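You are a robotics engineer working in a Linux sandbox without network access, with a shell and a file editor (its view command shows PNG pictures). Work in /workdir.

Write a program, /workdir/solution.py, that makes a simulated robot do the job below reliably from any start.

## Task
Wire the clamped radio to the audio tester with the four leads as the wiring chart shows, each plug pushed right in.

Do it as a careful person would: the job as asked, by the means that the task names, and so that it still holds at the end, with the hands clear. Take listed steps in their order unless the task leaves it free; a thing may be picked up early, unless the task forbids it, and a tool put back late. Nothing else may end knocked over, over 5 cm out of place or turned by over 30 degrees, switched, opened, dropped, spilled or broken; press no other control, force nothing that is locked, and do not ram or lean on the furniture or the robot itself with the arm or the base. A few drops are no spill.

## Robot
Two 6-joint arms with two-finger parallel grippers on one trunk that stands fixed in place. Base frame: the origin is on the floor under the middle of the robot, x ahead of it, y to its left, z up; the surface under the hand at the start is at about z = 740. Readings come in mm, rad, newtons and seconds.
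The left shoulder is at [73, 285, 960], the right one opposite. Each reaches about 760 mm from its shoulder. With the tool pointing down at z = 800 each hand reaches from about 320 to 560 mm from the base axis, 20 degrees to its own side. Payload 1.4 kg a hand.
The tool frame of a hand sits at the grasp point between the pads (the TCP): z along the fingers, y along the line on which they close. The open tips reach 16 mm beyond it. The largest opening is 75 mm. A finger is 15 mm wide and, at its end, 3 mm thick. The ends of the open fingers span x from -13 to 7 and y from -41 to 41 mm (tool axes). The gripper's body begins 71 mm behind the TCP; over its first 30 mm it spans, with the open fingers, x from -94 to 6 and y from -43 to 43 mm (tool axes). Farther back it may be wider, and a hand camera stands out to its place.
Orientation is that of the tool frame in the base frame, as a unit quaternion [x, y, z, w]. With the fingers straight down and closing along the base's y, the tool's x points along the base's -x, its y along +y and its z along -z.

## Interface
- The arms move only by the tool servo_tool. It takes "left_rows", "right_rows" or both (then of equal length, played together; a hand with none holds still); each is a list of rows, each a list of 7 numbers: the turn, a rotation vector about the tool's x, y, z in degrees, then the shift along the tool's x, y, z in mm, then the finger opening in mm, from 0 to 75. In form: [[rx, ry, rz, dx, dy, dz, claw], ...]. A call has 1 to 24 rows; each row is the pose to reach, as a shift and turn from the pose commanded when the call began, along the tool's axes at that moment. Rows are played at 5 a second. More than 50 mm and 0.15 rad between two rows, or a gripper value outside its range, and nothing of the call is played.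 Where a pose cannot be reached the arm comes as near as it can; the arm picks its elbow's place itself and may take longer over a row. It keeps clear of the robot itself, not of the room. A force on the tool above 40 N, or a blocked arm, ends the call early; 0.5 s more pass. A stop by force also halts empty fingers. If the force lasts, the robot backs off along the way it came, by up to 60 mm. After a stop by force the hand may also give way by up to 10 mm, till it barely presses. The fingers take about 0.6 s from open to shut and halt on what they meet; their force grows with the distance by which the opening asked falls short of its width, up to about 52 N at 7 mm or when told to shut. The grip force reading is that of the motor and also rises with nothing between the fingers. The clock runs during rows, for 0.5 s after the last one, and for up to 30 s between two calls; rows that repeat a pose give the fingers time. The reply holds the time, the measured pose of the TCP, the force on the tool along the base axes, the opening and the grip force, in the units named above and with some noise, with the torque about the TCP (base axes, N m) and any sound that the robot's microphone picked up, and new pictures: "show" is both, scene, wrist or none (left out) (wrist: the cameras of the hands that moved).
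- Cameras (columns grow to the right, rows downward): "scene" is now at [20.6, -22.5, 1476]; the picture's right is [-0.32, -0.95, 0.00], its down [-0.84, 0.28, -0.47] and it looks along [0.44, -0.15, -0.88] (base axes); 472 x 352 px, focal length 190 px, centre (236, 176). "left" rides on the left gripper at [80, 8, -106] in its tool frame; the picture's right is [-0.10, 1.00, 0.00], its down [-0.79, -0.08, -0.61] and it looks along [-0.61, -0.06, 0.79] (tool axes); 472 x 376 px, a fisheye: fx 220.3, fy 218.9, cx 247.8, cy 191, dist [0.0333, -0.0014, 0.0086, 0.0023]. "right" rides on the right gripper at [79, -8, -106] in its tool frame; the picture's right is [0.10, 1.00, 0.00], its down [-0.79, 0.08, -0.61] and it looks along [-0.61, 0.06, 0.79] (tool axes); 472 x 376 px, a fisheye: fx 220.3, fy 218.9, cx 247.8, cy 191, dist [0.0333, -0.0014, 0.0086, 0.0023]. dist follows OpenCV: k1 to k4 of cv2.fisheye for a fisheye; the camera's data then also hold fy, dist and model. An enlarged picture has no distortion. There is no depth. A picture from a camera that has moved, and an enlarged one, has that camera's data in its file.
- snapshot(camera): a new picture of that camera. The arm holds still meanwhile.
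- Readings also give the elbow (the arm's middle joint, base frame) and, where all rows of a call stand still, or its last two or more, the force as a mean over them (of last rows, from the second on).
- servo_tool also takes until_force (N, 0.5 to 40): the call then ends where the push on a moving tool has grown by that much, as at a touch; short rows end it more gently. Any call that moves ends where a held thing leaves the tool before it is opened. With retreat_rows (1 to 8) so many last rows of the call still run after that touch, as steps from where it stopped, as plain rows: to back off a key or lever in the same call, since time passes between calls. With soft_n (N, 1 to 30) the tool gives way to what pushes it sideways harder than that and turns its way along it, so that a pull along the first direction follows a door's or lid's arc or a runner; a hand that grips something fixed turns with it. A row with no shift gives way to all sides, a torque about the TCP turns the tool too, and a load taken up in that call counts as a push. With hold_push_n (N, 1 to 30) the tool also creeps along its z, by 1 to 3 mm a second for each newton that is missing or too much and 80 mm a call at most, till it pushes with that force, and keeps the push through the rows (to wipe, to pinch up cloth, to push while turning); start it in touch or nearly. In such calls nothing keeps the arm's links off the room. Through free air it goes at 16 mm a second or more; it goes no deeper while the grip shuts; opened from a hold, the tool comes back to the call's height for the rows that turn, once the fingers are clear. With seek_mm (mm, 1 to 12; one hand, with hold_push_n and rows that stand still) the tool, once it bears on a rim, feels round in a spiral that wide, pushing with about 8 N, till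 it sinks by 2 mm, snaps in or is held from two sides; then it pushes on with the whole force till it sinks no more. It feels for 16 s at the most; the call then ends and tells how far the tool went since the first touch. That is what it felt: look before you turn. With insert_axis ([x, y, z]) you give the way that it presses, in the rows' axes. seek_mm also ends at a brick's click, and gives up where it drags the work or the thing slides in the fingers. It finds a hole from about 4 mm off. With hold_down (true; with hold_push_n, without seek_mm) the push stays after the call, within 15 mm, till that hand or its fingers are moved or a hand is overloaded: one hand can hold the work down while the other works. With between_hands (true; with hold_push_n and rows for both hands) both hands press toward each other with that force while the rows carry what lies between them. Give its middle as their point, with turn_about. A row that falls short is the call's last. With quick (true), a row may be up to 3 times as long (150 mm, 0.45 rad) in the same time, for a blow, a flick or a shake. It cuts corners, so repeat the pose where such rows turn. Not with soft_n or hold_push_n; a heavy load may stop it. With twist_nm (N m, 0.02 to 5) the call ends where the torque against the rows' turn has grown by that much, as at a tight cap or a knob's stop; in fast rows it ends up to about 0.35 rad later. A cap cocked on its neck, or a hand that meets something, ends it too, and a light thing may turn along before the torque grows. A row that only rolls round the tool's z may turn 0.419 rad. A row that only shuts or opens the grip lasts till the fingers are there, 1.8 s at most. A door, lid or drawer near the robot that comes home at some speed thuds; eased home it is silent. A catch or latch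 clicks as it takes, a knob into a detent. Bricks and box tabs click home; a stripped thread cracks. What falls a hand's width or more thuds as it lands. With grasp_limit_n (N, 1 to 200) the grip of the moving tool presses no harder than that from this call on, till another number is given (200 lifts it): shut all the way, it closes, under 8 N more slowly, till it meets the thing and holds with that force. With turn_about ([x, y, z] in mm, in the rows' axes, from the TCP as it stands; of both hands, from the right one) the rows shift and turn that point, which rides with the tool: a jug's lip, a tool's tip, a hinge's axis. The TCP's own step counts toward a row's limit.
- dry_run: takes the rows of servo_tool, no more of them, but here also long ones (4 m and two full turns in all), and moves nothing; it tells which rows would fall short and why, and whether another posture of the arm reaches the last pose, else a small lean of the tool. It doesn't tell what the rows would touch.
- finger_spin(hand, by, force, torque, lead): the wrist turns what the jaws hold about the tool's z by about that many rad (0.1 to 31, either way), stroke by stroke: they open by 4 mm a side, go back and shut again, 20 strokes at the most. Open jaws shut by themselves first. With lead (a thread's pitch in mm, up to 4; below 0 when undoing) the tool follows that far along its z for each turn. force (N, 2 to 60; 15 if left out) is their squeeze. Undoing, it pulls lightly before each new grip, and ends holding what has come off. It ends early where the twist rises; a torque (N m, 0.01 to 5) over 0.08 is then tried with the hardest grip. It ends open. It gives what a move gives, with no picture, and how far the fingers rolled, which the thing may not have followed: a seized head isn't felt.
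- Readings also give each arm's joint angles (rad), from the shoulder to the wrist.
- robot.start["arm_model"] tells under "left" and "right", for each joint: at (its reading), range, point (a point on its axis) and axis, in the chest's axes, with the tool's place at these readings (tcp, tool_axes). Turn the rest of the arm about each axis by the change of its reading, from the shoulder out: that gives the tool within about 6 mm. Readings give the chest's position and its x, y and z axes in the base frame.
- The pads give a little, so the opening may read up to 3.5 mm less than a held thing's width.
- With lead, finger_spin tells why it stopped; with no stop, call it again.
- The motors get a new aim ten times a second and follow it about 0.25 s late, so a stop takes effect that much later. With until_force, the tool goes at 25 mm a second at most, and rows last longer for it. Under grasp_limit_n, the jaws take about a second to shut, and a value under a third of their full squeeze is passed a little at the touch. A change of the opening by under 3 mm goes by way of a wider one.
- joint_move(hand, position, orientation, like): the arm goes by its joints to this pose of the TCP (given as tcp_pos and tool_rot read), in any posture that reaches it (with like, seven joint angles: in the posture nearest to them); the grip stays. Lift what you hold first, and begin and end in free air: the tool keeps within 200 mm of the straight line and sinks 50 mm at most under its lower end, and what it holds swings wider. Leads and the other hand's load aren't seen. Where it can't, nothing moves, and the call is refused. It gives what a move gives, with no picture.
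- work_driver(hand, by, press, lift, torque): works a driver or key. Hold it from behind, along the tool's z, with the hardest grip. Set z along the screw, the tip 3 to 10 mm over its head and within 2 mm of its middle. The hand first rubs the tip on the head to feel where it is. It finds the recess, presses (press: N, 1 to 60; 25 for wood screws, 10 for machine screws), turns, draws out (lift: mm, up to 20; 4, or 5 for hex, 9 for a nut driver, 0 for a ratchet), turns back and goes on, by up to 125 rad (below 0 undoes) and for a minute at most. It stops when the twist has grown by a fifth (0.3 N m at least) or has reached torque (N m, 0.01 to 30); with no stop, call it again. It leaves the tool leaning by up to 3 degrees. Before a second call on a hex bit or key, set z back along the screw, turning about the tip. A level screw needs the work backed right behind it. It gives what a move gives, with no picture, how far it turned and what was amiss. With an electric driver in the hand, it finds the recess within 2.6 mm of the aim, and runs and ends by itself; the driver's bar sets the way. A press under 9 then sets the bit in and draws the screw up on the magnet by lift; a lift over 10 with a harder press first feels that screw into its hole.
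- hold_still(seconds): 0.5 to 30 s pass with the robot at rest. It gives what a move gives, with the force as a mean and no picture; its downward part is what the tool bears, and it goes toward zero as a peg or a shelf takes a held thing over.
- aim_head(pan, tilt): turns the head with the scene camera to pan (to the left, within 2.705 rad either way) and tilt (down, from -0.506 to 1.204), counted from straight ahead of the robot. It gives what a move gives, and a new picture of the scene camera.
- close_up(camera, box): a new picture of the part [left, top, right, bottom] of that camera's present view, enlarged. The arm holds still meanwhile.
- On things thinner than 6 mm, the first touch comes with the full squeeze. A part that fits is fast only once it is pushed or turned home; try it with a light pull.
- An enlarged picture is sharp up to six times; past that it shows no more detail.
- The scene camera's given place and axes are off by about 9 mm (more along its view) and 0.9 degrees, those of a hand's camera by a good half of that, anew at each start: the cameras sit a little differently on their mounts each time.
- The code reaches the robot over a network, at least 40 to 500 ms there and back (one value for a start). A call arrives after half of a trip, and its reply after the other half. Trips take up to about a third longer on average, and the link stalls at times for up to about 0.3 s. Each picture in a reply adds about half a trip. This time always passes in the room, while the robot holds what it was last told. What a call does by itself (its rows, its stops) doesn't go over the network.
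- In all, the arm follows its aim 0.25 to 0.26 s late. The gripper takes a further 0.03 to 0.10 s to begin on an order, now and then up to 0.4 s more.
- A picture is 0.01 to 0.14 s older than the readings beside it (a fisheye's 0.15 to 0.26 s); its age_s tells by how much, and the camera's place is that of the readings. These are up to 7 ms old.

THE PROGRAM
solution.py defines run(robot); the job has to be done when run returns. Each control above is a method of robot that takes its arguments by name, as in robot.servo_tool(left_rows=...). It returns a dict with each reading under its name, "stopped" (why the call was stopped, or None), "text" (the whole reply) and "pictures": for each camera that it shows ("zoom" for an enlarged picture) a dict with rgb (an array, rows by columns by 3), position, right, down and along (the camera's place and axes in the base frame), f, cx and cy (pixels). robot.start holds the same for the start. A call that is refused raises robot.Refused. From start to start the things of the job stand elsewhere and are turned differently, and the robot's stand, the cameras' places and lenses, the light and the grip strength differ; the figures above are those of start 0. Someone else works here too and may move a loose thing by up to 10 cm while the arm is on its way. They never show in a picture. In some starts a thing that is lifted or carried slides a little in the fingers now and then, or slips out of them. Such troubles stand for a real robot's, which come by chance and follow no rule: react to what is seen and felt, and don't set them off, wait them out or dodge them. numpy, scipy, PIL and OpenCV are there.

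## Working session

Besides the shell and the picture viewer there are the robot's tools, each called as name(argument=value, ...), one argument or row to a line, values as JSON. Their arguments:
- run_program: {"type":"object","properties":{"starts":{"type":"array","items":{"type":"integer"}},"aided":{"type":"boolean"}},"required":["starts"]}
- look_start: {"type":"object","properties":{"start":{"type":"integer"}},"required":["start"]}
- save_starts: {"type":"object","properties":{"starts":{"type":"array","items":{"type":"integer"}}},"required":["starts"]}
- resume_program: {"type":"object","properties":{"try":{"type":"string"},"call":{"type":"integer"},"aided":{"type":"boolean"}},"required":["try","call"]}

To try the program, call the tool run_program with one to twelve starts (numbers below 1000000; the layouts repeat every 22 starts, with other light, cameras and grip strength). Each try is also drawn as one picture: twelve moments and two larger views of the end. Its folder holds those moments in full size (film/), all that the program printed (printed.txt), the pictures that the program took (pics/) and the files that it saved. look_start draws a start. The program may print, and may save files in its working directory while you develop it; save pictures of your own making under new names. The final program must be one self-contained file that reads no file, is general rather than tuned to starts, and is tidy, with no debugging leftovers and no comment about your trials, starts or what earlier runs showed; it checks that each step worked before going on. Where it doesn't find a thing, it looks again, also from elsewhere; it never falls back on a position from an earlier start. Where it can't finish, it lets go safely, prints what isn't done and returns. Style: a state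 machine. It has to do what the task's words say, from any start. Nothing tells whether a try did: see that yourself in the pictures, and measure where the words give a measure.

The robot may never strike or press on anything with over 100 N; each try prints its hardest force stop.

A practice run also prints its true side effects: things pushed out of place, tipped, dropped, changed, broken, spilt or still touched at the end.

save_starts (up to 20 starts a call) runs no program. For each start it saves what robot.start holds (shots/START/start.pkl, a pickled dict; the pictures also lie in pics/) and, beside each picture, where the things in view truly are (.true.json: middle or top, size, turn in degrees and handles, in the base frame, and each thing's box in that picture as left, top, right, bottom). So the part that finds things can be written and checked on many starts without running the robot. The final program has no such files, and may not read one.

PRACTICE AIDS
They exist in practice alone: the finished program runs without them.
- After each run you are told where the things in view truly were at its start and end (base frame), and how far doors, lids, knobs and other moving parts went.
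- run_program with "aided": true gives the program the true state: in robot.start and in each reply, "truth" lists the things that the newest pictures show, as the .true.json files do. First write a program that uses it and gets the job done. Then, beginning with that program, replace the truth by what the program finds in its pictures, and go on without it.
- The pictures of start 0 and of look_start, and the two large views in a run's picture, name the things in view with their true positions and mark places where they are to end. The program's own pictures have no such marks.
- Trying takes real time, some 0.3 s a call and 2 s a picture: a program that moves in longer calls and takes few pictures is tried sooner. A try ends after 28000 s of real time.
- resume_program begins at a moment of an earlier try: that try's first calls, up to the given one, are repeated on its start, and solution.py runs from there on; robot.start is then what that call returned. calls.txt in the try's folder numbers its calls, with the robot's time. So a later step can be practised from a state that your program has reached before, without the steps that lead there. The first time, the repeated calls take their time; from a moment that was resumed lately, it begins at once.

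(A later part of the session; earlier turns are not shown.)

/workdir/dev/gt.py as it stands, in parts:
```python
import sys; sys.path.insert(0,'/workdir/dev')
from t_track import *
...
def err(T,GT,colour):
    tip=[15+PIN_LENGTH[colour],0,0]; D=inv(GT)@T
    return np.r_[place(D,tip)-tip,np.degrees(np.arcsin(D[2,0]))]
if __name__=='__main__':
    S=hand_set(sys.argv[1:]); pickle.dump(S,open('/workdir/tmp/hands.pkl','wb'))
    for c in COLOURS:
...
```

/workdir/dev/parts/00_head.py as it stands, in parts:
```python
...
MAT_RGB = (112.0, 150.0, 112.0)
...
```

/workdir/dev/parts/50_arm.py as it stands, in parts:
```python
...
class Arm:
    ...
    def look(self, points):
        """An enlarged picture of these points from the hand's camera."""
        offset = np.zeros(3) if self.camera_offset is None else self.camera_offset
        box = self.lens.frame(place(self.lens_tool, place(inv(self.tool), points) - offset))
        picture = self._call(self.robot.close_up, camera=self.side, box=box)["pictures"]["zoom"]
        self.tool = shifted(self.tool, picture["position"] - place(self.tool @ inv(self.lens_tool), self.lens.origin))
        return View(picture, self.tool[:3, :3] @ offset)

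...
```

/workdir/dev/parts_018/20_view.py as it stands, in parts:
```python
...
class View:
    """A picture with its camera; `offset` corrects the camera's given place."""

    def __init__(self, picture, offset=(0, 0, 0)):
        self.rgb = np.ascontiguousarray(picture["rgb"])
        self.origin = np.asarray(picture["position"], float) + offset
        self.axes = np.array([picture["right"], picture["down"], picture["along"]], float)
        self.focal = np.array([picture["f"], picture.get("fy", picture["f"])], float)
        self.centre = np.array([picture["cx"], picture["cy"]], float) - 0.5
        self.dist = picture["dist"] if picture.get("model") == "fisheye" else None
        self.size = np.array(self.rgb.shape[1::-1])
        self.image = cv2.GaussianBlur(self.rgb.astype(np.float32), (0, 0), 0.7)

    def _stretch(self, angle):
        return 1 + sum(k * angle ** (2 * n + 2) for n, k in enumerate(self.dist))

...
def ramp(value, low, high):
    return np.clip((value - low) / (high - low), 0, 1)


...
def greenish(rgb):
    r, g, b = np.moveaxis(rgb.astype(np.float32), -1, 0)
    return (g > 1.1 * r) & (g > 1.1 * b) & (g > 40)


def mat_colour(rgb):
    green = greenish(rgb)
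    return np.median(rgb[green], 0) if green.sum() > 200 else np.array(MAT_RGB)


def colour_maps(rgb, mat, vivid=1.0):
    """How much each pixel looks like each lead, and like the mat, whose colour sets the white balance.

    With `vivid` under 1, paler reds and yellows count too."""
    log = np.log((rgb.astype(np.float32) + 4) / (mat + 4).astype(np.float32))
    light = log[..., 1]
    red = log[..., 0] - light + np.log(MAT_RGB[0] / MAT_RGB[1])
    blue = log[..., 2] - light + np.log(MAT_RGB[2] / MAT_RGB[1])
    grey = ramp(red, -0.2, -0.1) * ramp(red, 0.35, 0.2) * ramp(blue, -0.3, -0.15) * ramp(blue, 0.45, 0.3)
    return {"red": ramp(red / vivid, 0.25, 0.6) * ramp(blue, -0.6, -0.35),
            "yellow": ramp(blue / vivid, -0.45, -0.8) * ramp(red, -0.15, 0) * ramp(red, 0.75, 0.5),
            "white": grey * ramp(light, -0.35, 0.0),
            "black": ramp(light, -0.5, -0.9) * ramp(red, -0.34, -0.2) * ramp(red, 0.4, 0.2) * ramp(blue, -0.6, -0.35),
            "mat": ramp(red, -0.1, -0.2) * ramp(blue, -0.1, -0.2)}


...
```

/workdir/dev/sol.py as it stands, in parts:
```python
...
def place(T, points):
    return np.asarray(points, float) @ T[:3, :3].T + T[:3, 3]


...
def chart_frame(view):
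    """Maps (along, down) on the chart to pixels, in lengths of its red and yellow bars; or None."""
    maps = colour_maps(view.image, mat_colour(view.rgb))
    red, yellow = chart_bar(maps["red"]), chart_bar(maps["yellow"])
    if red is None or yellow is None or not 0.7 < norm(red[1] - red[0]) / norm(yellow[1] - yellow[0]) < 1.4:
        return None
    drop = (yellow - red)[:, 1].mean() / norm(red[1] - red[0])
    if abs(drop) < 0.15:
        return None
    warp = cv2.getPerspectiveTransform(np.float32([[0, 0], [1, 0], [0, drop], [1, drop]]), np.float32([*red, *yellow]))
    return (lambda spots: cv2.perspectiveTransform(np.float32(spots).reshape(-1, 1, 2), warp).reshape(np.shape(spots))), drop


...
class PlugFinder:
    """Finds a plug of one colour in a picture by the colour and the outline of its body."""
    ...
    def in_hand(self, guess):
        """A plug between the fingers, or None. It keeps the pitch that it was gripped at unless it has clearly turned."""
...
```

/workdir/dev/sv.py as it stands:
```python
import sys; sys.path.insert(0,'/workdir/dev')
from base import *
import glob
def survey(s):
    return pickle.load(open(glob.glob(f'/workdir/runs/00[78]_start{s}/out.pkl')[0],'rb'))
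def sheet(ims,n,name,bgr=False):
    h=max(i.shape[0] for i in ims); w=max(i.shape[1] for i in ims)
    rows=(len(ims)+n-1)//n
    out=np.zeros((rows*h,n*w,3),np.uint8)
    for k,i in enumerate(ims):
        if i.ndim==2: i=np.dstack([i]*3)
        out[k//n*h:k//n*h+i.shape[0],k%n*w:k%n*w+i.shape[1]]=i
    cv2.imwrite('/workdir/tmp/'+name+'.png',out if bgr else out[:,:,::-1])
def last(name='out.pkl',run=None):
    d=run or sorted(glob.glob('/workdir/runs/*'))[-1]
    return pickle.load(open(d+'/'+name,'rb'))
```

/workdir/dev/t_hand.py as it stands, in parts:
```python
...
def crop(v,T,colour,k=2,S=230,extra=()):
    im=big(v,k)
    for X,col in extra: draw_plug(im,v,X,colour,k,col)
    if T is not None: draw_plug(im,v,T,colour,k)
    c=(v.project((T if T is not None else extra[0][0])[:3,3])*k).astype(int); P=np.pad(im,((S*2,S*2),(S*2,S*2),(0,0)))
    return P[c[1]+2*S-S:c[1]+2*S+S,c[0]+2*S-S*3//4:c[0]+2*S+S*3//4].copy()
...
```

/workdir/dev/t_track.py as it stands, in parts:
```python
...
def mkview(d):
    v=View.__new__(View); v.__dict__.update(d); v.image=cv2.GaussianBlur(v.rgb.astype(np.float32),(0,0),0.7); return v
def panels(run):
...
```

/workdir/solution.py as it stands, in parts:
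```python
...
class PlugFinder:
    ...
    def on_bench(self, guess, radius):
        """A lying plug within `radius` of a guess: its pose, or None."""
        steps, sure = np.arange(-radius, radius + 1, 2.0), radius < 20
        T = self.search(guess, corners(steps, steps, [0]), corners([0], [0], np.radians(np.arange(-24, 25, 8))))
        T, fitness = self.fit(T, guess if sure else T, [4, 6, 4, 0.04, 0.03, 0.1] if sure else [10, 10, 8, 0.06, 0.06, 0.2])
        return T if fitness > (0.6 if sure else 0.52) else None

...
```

```bash
cd /workdir && python3 - <<'E'
import re
p='dev/parts/20_view.py'; s=open(p).read()
s=s.replace('''    """A picture with its camera; `offset` corrects the camera's given place."""

    def __init__(self, picture, offset=(0, 0, 0)):''','''    """A picture with its camera; `offset` corrects the camera's given place, and `mat` is the mat's usual colour."""

    def __init__(self, picture, offset=(0, 0, 0), mat=MAT_RGB):''')
s=s.replace('''(0, 0), 0.7)

    def _stretch''','''(0, 0), 0.7)
        self.mat = mat_colour(self.rgb, mat)

    def _stretch''')
s=s.replace('''def mat_colour(rgb):
    green = greenish(rgb)
    return np.median(rgb[green], 0) if green.sum() > 200 else np.array(MAT_RGB)''','''def mat_colour(rgb, usual=MAT_RGB):
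    green = greenish(rgb) & (rgb[..., 1] > 0.45 * usual[1])
    return np.median(rgb[green], 0) if green.mean() > 0.03 else np.array(usual)''')
s=s.replace('''            "black": ramp(light, -0.5, -0.9) * ramp(red, -0.34, -0.2) * ramp(red, 0.4, 0.2) * ramp(blue, -0.6, -0.35),''','''            "black": ramp(light / vivid, -0.5, -0.9) * np.maximum(ramp(red, -0.34, -0.2), ramp(light, -0.9, -1.2))
            * ramp(red, 0.4, 0.2) * ramp(blue, -0.6, -0.35),''')
s=s.replace("With `vivid` under 1, paler reds and yellows count too.","With `vivid` under 1, paler reds, yellows and blacks count too.")
open(p,'w').write(s)
for f in ('35_chart','40_plug','70_machine'):
    p=f'dev/parts/{f}.py'; s=open(p).read(); s=s.replace('mat_colour(view.rgb)','view.mat'); open(p,'w').write(s)
p='dev/parts/50_arm.py'; s=open(p).read()
s=s.replace("return View(picture, self.tool[:3, :3] @ offset)","return View(picture, self.tool[:3, :3] @ offset, self.lens.mat)")
open(p,'w').write(s)
p='dev/t_track.py'; s=open(p).read()
s=s.replace("(0,0),0.7); return v","(0,0),0.7); v.mat=d.get('mat',mat_colour(v.rgb,np.array(MAT_RGB)*0.85)); return v")
open(p,'w').write(s)
E
bash dev/build.sh dev/hook.py
cat > dev/t_gt.py <<'E'
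import sys; sys.path.insert(0,'/workdir/dev')
from gt import *
from t_hand import crop
from sv import sheet
from multiprocessing import Pool
S=pickle.load(open('/workdir/tmp/hands.pkl','rb'))
S=[s for s in S if s['colour'] in sys.argv[1].split(',') and s['GT'] is not None]
def one(s):
    v=mkview(s['d']['view']); F=PlugFinder(v,s['colour']); T=F.in_hand(s['guess']); return T,F.both
with Pool(4) as p: R=p.map(one,S)
bad=[]
for c in sys.argv[1].split(','):
    for name,key in(('guess',lambda s,r:s['guess']),('fit',lambda s,r:r[0])):
        E=np.array([err(key(s,r),s['GT'],c) for s,r in zip(S,R) if s['colour']==c and key(s,r) is not None])
        print(c,name,len(E),'median',np.median(E,0).round(1),'mad',(1.48*np.median(np.abs(E-np.median(E,0)),0)).round(1),'p90',np.percentile(np.abs(E),90,0).round(1),'max',np.abs(E).max(0).round(1))
ims=[]
for s,(T,both) in zip(S,R):
    e=None if T is None else err(T,s['GT'],s['colour'])
    if e is None or np.abs(e[1:3]).max()>float(sys.argv[2]):
        tag=f"{s['run'][1:3]}/{s['run'][9:]}:{s['n']}"
        if len(ims)<14: print(tag,s['colour'],s['first'],'fit',None if e is None else e.round(1),'guess',err(s['guess'],s['GT'],s['colour']).round(1),np.round(both,2))
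        im=crop(mkview(s['d']['view']),T,s['colour'],1.3,170,[(s['GT'],(0,255,0))]); cv2.putText(im,tag,(3,15),0,.5,(0,255,255),1); ims.append(im)
print(len(ims),'off')
if ims: sheet(ims[:14],7,'a')
E
nproc; python3 dev/t_gt.py black 2
```

```text
2
black guess 50 median [ 0.4 -0.1  0.8 -0.1] mad [1.7 0.5 3.5 2.9] p90 [2.6 0.9 6.6 5.1] max [10.   1.7 16.9 20.1]
black fit 50 median [-0.6 -0.1 -1.6 -3.5] mad [1.1 0.5 5.2 7.4] p90 [ 2.3  1.1 17.  18.1] max [ 8.6  1.6 17.6 22.6]
18/29:100 black True fit [ -1.1  -1.2  -9.5 -11.6] guess [-2.  -0.3  2.2  0.1] [ 0.56  0.85 11.67]
18/29:109 black False fit [ -1.2  -0.3  -9.3 -11.5] guess [-2.  -0.3  2.6  0.2] [ 0.6   0.87 11.7 ]
18/29:119 black False fit [ -0.7   0.4  -8.5 -10. ] guess [-1.9  0.2  3.1  1.7] [ 0.57  0.83 11.64]
18/29:128 black False fit [ -0.9  -0.4  -8.4 -10.2] guess [-1.7 -0.2  3.2  1.5] [ 0.63  0.84 11.72]
18/29:146 black False fit [ -1.4  -0.5  -8.9 -10.3] guess [-2.5 -0.3  2.4  1.1] [ 0.57  0.86 11.43]
18/29:155 black False fit [-1.1 -0.3 -7.6 -9.6] guess [-2.  -0.2  4.   2. ] [ 0.6   0.83 11.61]
18/29:164 black False fit [ -1.   -0.9  -8.2 -10.3] guess [-1.9 -0.7  3.5  1.3] [ 0.65  0.89 11.63]
18/29:173 black False fit [ -0.5  -0.4  -8.8 -10.4] guess [-1.4 -0.2  3.   1.3] [ 0.58  0.86 11.71]
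18/29:217 black False fit [ -1.5   0.2  -9.9 -11.4] guess [-0.4  0.2  4.9  4.1] [ 0.57  0.87 15.52]
18/29:223 black False fit [ -0.6  -0.4  -8.8 -10.8] guess [ 0.6 -0.5  6.2  4.8] [ 0.58  0.86 15.6 ]
18/29:227 black False fit [ -0.8  -1.   -9.4 -11.2] guess [ 0.1 -0.9  5.6  4.3] [ 0.57  0.83 15.51]
18/29:232 black False fit [-0.5 -0.5 -7.8 -9.2] guess [ 0.2 -0.5  7.7  6.5] [ 0.53  0.83 15.62]
18/29:240 black False fit [-1.   0.4 -7.8 -9.1] guess [-0.   0.4  7.   6.3] [ 0.55  0.81 15.45]
18/29:264 black False fit [ 8.6 -1.6  2.   5.8] guess [10.  -0.8  8.9  5.7] [0.55 0.73 5.05]
25 off
```

View /workdir/tmp/a.png

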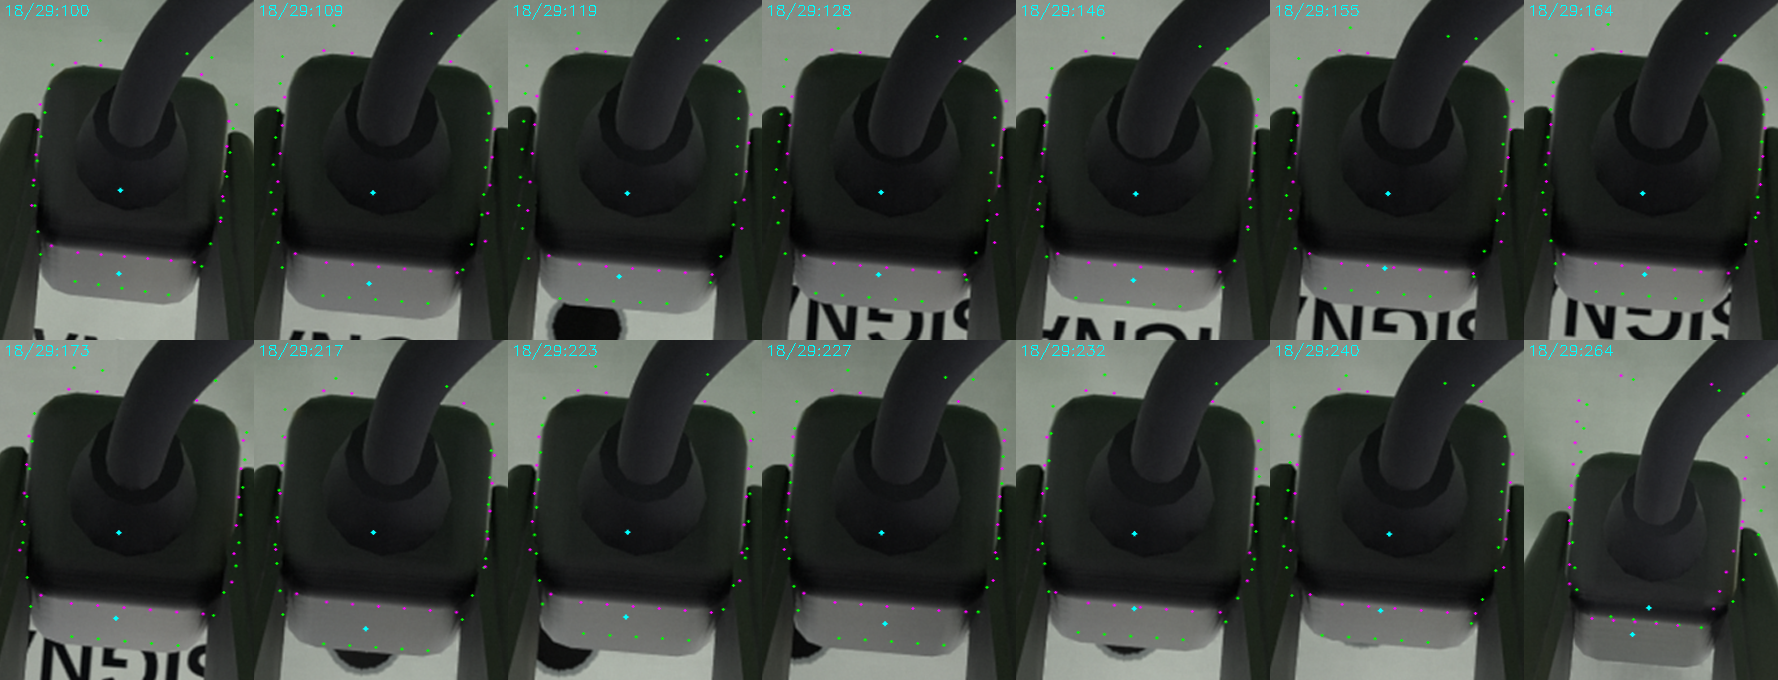

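```bash
cd /workdir && python3 - <<'E'
import sys; sys.path.insert(0,'/workdir/dev')
from gt import *
from t_hand import crop
from sv import sheet
S=[s for s in pickle.load(open('tmp/hands.pkl','rb')) if s['colour']=='black' and s['first']]
ims=[]
for s in S[:14]:
    f=f"runs/{s['run']}/dbg/{s['n']-1:03d}_bench.pkl"; d=pickle.load(open(f,'rb')); v=mkview(d['view'])
    T=PlugFinder(v,'black').on_bench(d['guess'],12)
    im=crop(v,T,'black',1.5,170,[(d['guess'],(0,255,0))] if T is None else []); cv2.putText(im,f"{s['run'][1:3]}/{s['run'][9:]}:{s['n']-1}",(3,15),0,.5,(0,255,255),1); ims.append(im)
sheet(ims,7,'a')
E
grep -l seek_mm runs/*/solution.py
```

```text
runs/012_start12/solution.py
```

View /workdir/tmp/a.png

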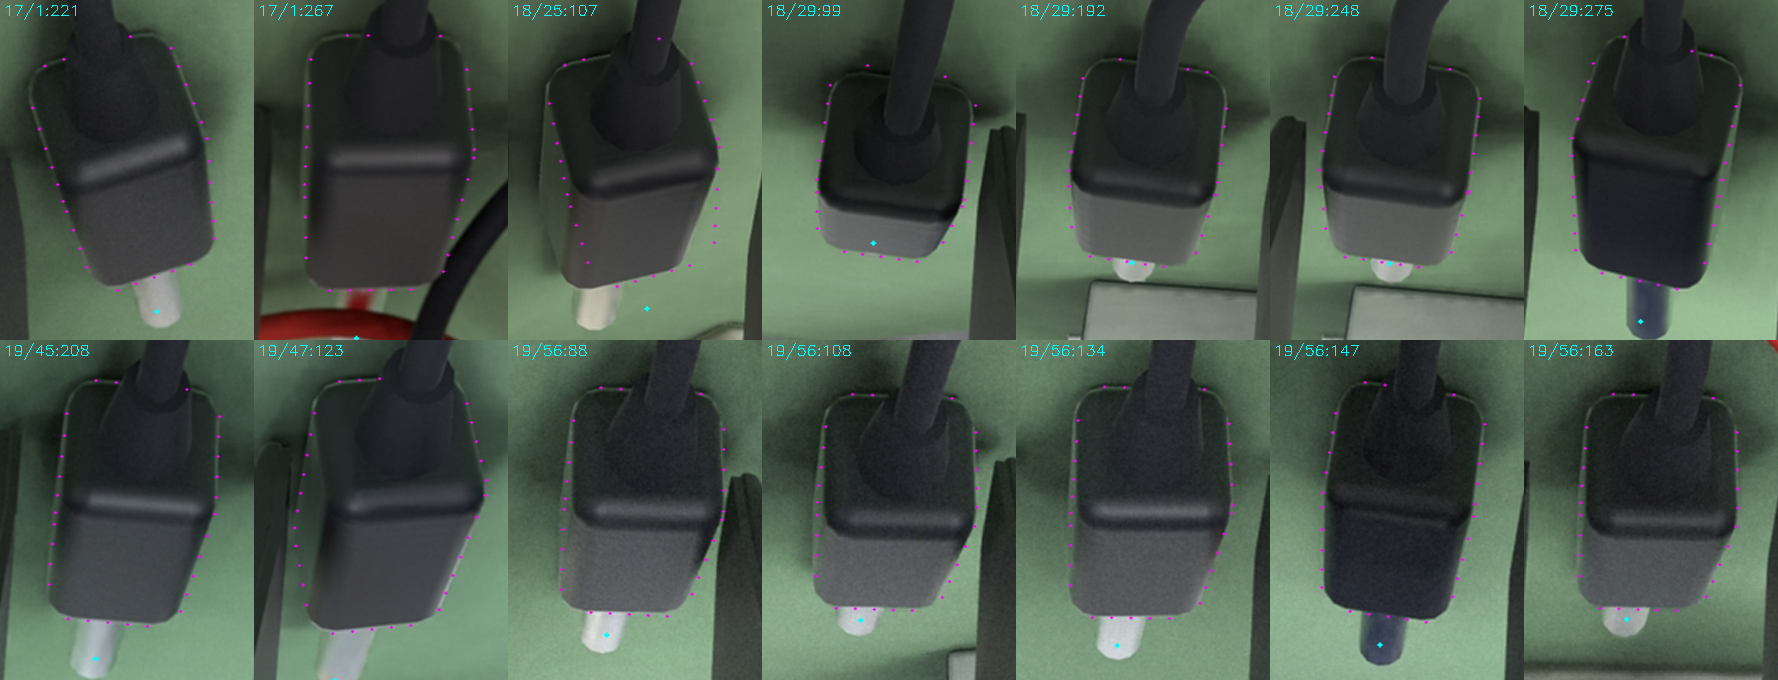

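```bash
cd /workdir; ls; ls dev dev/parts; wc -l dev/parts/*.py; cat dev/parts/00_head.py dev/parts/10_geometry.py dev/parts/20_view.py
```

```text
dev
pics
runs
shots
solution.py
start0
tmp
dev:
__pycache__
base.py
brief.sh
build.sh
draw.py
gt.py
hook.py
parts
parts_018
show.py
sol.py
sv.py
t_bench.py
t_gt.py
t_hand.py
t_lag.py
t_moves.py
t_plan2.py
t_track.py
top.py
vis.py

dev/parts:
00_head.py
10_geometry.py
20_view.py
30_scene.py
35_chart.py
40_plug.py
45_panel.py
50_arm.py
60_plan.py
70_machine.py
   47 dev/parts/00_head.py
   81 dev/parts/10_geometry.py
  164 dev/parts/20_view.py
  163 dev/parts/30_scene.py
   74 dev/parts/35_chart.py
  114 dev/parts/40_plug.py
  115 dev/parts/45_panel.py
  195 dev/parts/50_arm.py
  230 dev/parts/60_plan.py
  460 dev/parts/70_machine.py
 1643 total
"""Wire the clamped radio to the audio tester as the wiring chart shows.

Lengths are in mm and angles in rad. A pose is a 4 x 4 matrix in the base frame. A plug's frame sits in the
middle of its body with x along the pin; a panel's frame sits in the middle of its row of sockets with x into
the unit.
"""
import re
from collections import Counter
from dataclasses import dataclass, replace
from enum import Enum, auto
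from itertools import combinations, islice, product

import cv2
import numpy as np
from numpy.linalg import inv, norm
from scipy.optimize import linear_sum_assignment
from scipy.spatial.transform import Rotation

BENCH_Z = 740.0
MAT_RGB = (112.0, 150.0, 112.0)
COLOURS = ("red", "yellow", "white", "black")
UNITS = ("radio", "tester")
ENDS = tuple(product(COLOURS, UNITS))

PLUG_HALF = np.array([15.0, 7.5, 7.5])
PLUG_ROUNDING = 2.5
PLUG_Z = BENCH_Z + PLUG_HALF[2]
GLINT = {"red": 0.15, "yellow": 0.15, "white": 0.05, "black": 0.3}          # of the outline, lost to reflections
PIN_LENGTH = {"red": 10.0, "yellow": 14.0, "white": 14.0, "black": 30.0}
PIN_RADIUS = {"red": 2.75, "yellow": 1.75, "white": 1.75, "black": 3.15}

SOCKETS = np.array([[0.0, y, 0.0] for y in (63, 21, -21, -63)])
SOCKET_Z = BENCH_Z + 46.0
LABEL_Z = 14.3
FACE = {"radio": (88.4, -27.5, 21.7), "tester": (93.8, -44.6, 21.7)}        # half width, foot, top
HOUSING = {"radio": ((-4, -101, -46), (175, 101, 27)), "tester": ((0, -95, -46), (141, 95, 23))}

FINGER = np.array([[7, 0, 16], [-3, 0, 16], [7, 3, 16], [-3, 3, 16],            # y counts from the pad outward
                   [7, 7, -5], [7, 0, -5], [-23, 0, -5], [-23, 5, -5],
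                   [7, 0, -55], [7, 25, -55], [-70, 2, -55], [-70, 25, -55]], float)
FINGER_TIP = np.array([6.5, 1.5, 15.5])

OPEN, PINCH_OPEN = 27.0, 40.0               # the fingers' opening around a plug and around a cable
PINCHED = 2.0                               # the opening that holds a cable gently
LEAST_LEAN = 0.3                            # of the hand, for it to clear the panel while pushing a plug in
HOVER = 60.0                                # above a lying plug, for the first look at it
CARRY_Z, TRAVEL_Z = BENCH_Z + 80, BENCH_Z + 135
# ---------------------------------------------------------------- geometry

def unit(v):
    v = np.asarray(v, float)
    return v / (norm(v, axis=-1, keepdims=True) + 1e-12)


def turn(vector):
    return cv2.Rodrigues(np.asarray(vector, float))[0]


def turn_of(matrix):
    return Rotation.from_matrix(matrix).as_rotvec()


def pose(position=(0, 0, 0), rotation=None):
    T = np.eye(4)
    T[:3, 3] = position
    if rotation is not None:
        T[:3, :3] = rotation
    return T


def level_pose(position, yaw):
    return pose(position, turn([0, 0, yaw]))


def heading(T):
    return float(np.arctan2(T[1, 0], T[0, 0]))


def wrap(angle):
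    return (angle + np.pi) % (2 * np.pi) - np.pi


def place(T, points):
    return np.asarray(points, float) @ T[:3, :3].T + T[:3, 3]


def nudged(T, step):
    """T shifted by step[:3] and turned by step[3:], in its own axes."""
    return T @ pose(step[:3], turn(step[3:6]))


def shifted(T, offset):
    return pose(offset) @ T


def apart(A, B):
    """Distance and angle between two poses."""
    return norm(A[:3, 3] - B[:3, 3]), norm(turn_of(A[:3, :3].T @ B[:3, :3]))


def corners(xs, ys, zs):
    return np.array(list(product(xs, ys, zs)), float)


def cuboid(T, low, high):
    return place(T, corners(*zip(low, high)))


def lattice(low, high, step=12.0):
    return corners(*[np.linspace(a, b, int((b - a) / step) + 2) for a, b in zip(low, high)])


def straight(A, B, stride=40.0):
    """Poses along the straight way from A to B, without A."""
    spin, way = turn_of(B[:3, :3] @ A[:3, :3].T), B[:3, 3] - A[:3, 3]
    n = int(max(1, np.ceil(norm(way) / stride), np.ceil(norm(spin) / 0.145)))
    return [pose(A[:3, 3] + way * k / n, turn(spin * k / n) @ A[:3, :3]) for k in range(1, n + 1)]


def through(*poses, stride=40.0):
    return [T for A, B in zip(poses, poses[1:]) for T in straight(A, B, stride)]


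def box_gap(points, low, high):
    """Signed distance of points from an axis-parallel box."""
    d = np.maximum(np.asarray(low) - points, points - np.asarray(high))
    return norm(np.maximum(d, 0), axis=-1) + np.minimum(d.max(-1), 0)

# ---------------------------------------------------------------- pictures

class View:
    """A picture with its camera; `offset` corrects the camera's given place, and `mat` is the mat's usual colour."""

    def __init__(self, picture, offset=(0, 0, 0), mat=MAT_RGB):
        self.rgb = np.ascontiguousarray(picture["rgb"])
        self.origin = np.asarray(picture["position"], float) + offset
        self.axes = np.array([picture["right"], picture["down"], picture["along"]], float)
        self.focal = np.array([picture["f"], picture.get("fy", picture["f"])], float)
        self.centre = np.array([picture["cx"], picture["cy"]], float) - 0.5
        self.dist = picture["dist"] if picture.get("model") == "fisheye" else None
        self.size = np.array(self.rgb.shape[1::-1])
        self.image = cv2.GaussianBlur(self.rgb.astype(np.float32), (0, 0), 0.7)
        self.mat = mat_colour(self.rgb, mat)

    def _stretch(self, angle):
        return 1 + sum(k * angle ** (2 * n + 2) for n, k in enumerate(self.dist))

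    def project(self, points):
        c = (np.asarray(points, float) - self.origin) @ self.axes.T
        if self.dist is None:
            return self.centre + self.focal * c[..., :2] / np.maximum(c[..., 2:], 1e-3)
        r = norm(c[..., :2], axis=-1, keepdims=True) + 1e-9
        angle = np.arctan2(r, c[..., 2:])
        return self.centre + self.focal * c[..., :2] / r * angle * self._stretch(angle)

    def ray(self, pixels):
        xy = (np.asarray(pixels, float) - self.centre) / self.focal
        z = np.ones_like(xy[..., :1])
        if self.dist is not None:
            r = angle = norm(xy, axis=-1, keepdims=True) + 1e-9
            for _ in range(8):
                angle = r / self._stretch(angle)
            xy, z = xy / r * np.sin(angle), np.cos(angle)
        return unit(np.concatenate([xy, z], -1) @ self.axes)

    def on_level(self, pixels, z):
        ray = self.ray(pixels)
        return self.origin + ray * (z - self.origin[2]) / ray[..., 2:]

    def sees(self, points, border=0):
        pixels = self.project(points)
        return ((pixels >= border) & (pixels <= self.size - 1 - border)).all(-1)

    def frame(self, points):
        """The box of pixels around these points, for an enlarged picture."""
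        pixels = self.project(points)
        low = np.clip(pixels.min(0), 0, self.size - 24)
        return [int(v) for v in (*low, *np.clip(pixels.max(0) + 1, low + 24, self.size))]

    def cover(self, *bodies, margin=0):
        """A mask of the pixels that convex bodies, given by their corners, cover."""
        mask = np.zeros(self.rgb.shape[:2], np.uint8)
        for body in bodies:
            cv2.fillConvexPoly(mask, cv2.convexHull(np.clip(self.project(body), -9e3, 9e3).round().astype(np.int32)), 1)
        return cv2.dilate(mask, disc(margin))

    def colours(self, points):
        """The picture's colours at a grid of points in space."""
        return pick(self.rgb, self.project(points), cv2.INTER_CUBIC)


def pick(image, pixels, how=cv2.INTER_LINEAR):
    grid = np.asarray(pixels, np.float32).reshape(-1, pixels.shape[-2], 2)
    values = cv2.remap(image, grid[..., 0], grid[..., 1], how, borderMode=cv2.BORDER_REPLICATE)
    return values.reshape(pixels.shape[:-1] + image.shape[2:])


def ramp(value, low, high):
    return np.clip((value - low) / (high - low), 0, 1)


def disc(radius):
    return cv2.getStructuringElement(cv2.MORPH_ELLIPSE, (2 * int(radius) + 1,) * 2)


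def greenish(rgb):
    r, g, b = np.moveaxis(rgb.astype(np.float32), -1, 0)
    return (g > 1.1 * r) & (g > 1.1 * b) & (g > 40)


def mat_colour(rgb, usual=MAT_RGB):
    green = greenish(rgb) & (rgb[..., 1] > 0.45 * usual[1])
    return np.median(rgb[green], 0) if green.mean() > 0.03 else np.array(usual)


def colour_maps(rgb, mat, vivid=1.0):
    """How much each pixel looks like each lead, and like the mat, whose colour sets the white balance.

    With `vivid` under 1, paler reds, yellows and blacks count too."""
    log = np.log((rgb.astype(np.float32) + 4) / (mat + 4).astype(np.float32))
    light = log[..., 1]
    red = log[..., 0] - light + np.log(MAT_RGB[0] / MAT_RGB[1])
    blue = log[..., 2] - light + np.log(MAT_RGB[2] / MAT_RGB[1])
    grey = ramp(red, -0.2, -0.1) * ramp(red, 0.35, 0.2) * ramp(blue, -0.3, -0.15) * ramp(blue, 0.45, 0.3)
    return {"red": ramp(red / vivid, 0.25, 0.6) * ramp(blue, -0.6, -0.35),
            "yellow": ramp(blue / vivid, -0.45, -0.8) * ramp(red, -0.15, 0) * ramp(red, 0.75, 0.5),
            "white": grey * ramp(light, -0.35, 0.0),
            "black": ramp(light / vivid, -0.5, -0.9) * np.maximum(ramp(red, -0.34, -0.2), ramp(light, -0.9, -1.2))
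            * ramp(red, 0.4, 0.2) * ramp(blue, -0.6, -0.35),
            "mat": ramp(red, -0.1, -0.2) * ramp(blue, -0.1, -0.2)}


def ink(rgb, width):
    """How much darker than their surroundings marks up to `width` pixels wide are."""
    grey = cv2.GaussianBlur(rgb.astype(np.float32).mean(2), (0, 0), 0.8)
    paper = cv2.morphologyEx(grey, cv2.MORPH_CLOSE, np.ones((width, width), np.uint8))
    return 1 - (grey + 4) / (cv2.blur(paper, (5, 5)) + 4)


def outline_misfit(view, T, points, outward, reach, hidden=None, inner=None):
    """Finds a model's outline within `reach` mm of where the pose T puts it.

    Gives a function that tells the misfit (mm) of each point found at a pose, and which points were found.
    `hidden` masks pixels out; in the picture `inner`, the model is brighter than what surrounds it."""
    there = place(T, points)
    scale = view.focal[0] / norm(there - view.origin, axis=1)
    pixels = view.project(there)
    normal = unit(view.project(there + outward @ T[:3, :3].T) - pixels)
    along = unit(view.project(there + np.cross(outward @ T[:3, :3].T, there - view.origin) * 1e-3) - pixels)
    across = along[:, ::-1] * [1, -1]
    across *= np.sign((across * normal).sum(1, keepdims=True))
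    width = max(2.0, reach * scale.mean())
    steps = np.arange(-width - 1.5, width + 1.6, 0.5)
    line = pixels[:, None] + steps[:, None] * across[:, None]
    profile = sum(pick(view.image, line + side * along[:, None]) for side in (-2, 0, 2)) / 3
    rise = norm(profile[:, 4:] - profile[:, :-4], axis=2) / (profile[:, 2:-2].mean(2) + 40) ** 0.5
    if inner is not None:
        fall = pick(inner, line)
        rise *= ramp(fall[:, :-4] - fall[:, 4:], 0, 0.03)
    steps = steps[2:-2]
    best = np.argmax((rise * np.exp(-0.5 * (steps / width) ** 2))[:, 1:-1], 1) + 1
    before, top, after = (rise[np.arange(len(best)), best + k] for k in (-1, 0, 1))
    step = steps[best] + 0.5 * np.clip(0.5 * (before - after) / np.minimum(before - 2 * top + after, -1e-6), -1, 1)
    good = (top > 0.6) & (top >= np.maximum(before, after)) & view.sees(there, 4)
    if hidden is not None:
        good &= pick(hidden, line).max(1) == 0
    found, across = (pixels + step[:, None] * across)[good], (across / scale[:, None])[good]
    return lambda X: ((view.project(place(X, points[good])) - found) * across).sum(1), good


def point_misfit(view, points, pixels):
    """A function that tells, for a pose, how far (mm) a model's points appear from these pixels."""
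    def misfit(X):
        there = place(X, points)
        return ((view.project(there) - pixels) / view.focal * norm(there - view.origin, axis=1)[:, None]).ravel()
    return misfit


def settle(T, misfits, prior, spread):
    """The pose near T that fits best, heeding outliers little.

    `misfits` pairs each misfit function with its noise; `spread` (mm, rad) ties the pose to `prior`."""
    def errors(X):
        D = inv(prior) @ X
        return np.concatenate([np.r_[D[:3, 3], turn_of(D[:3, :3])] / spread] + [f(X) / noise for f, noise in misfits])

    for _ in range(6):
        error = errors(T)
        weight = np.r_[np.ones(6), 1 / np.sqrt(1 + error[6:] ** 2)]
        slope = np.array([errors(nudged(T, step)) - error for step in np.eye(6) * 1e-4]).T / 1e-4
        T = nudged(T, -np.linalg.lstsq(slope * weight[:, None], error * weight, rcond=None)[0])
    return T
```

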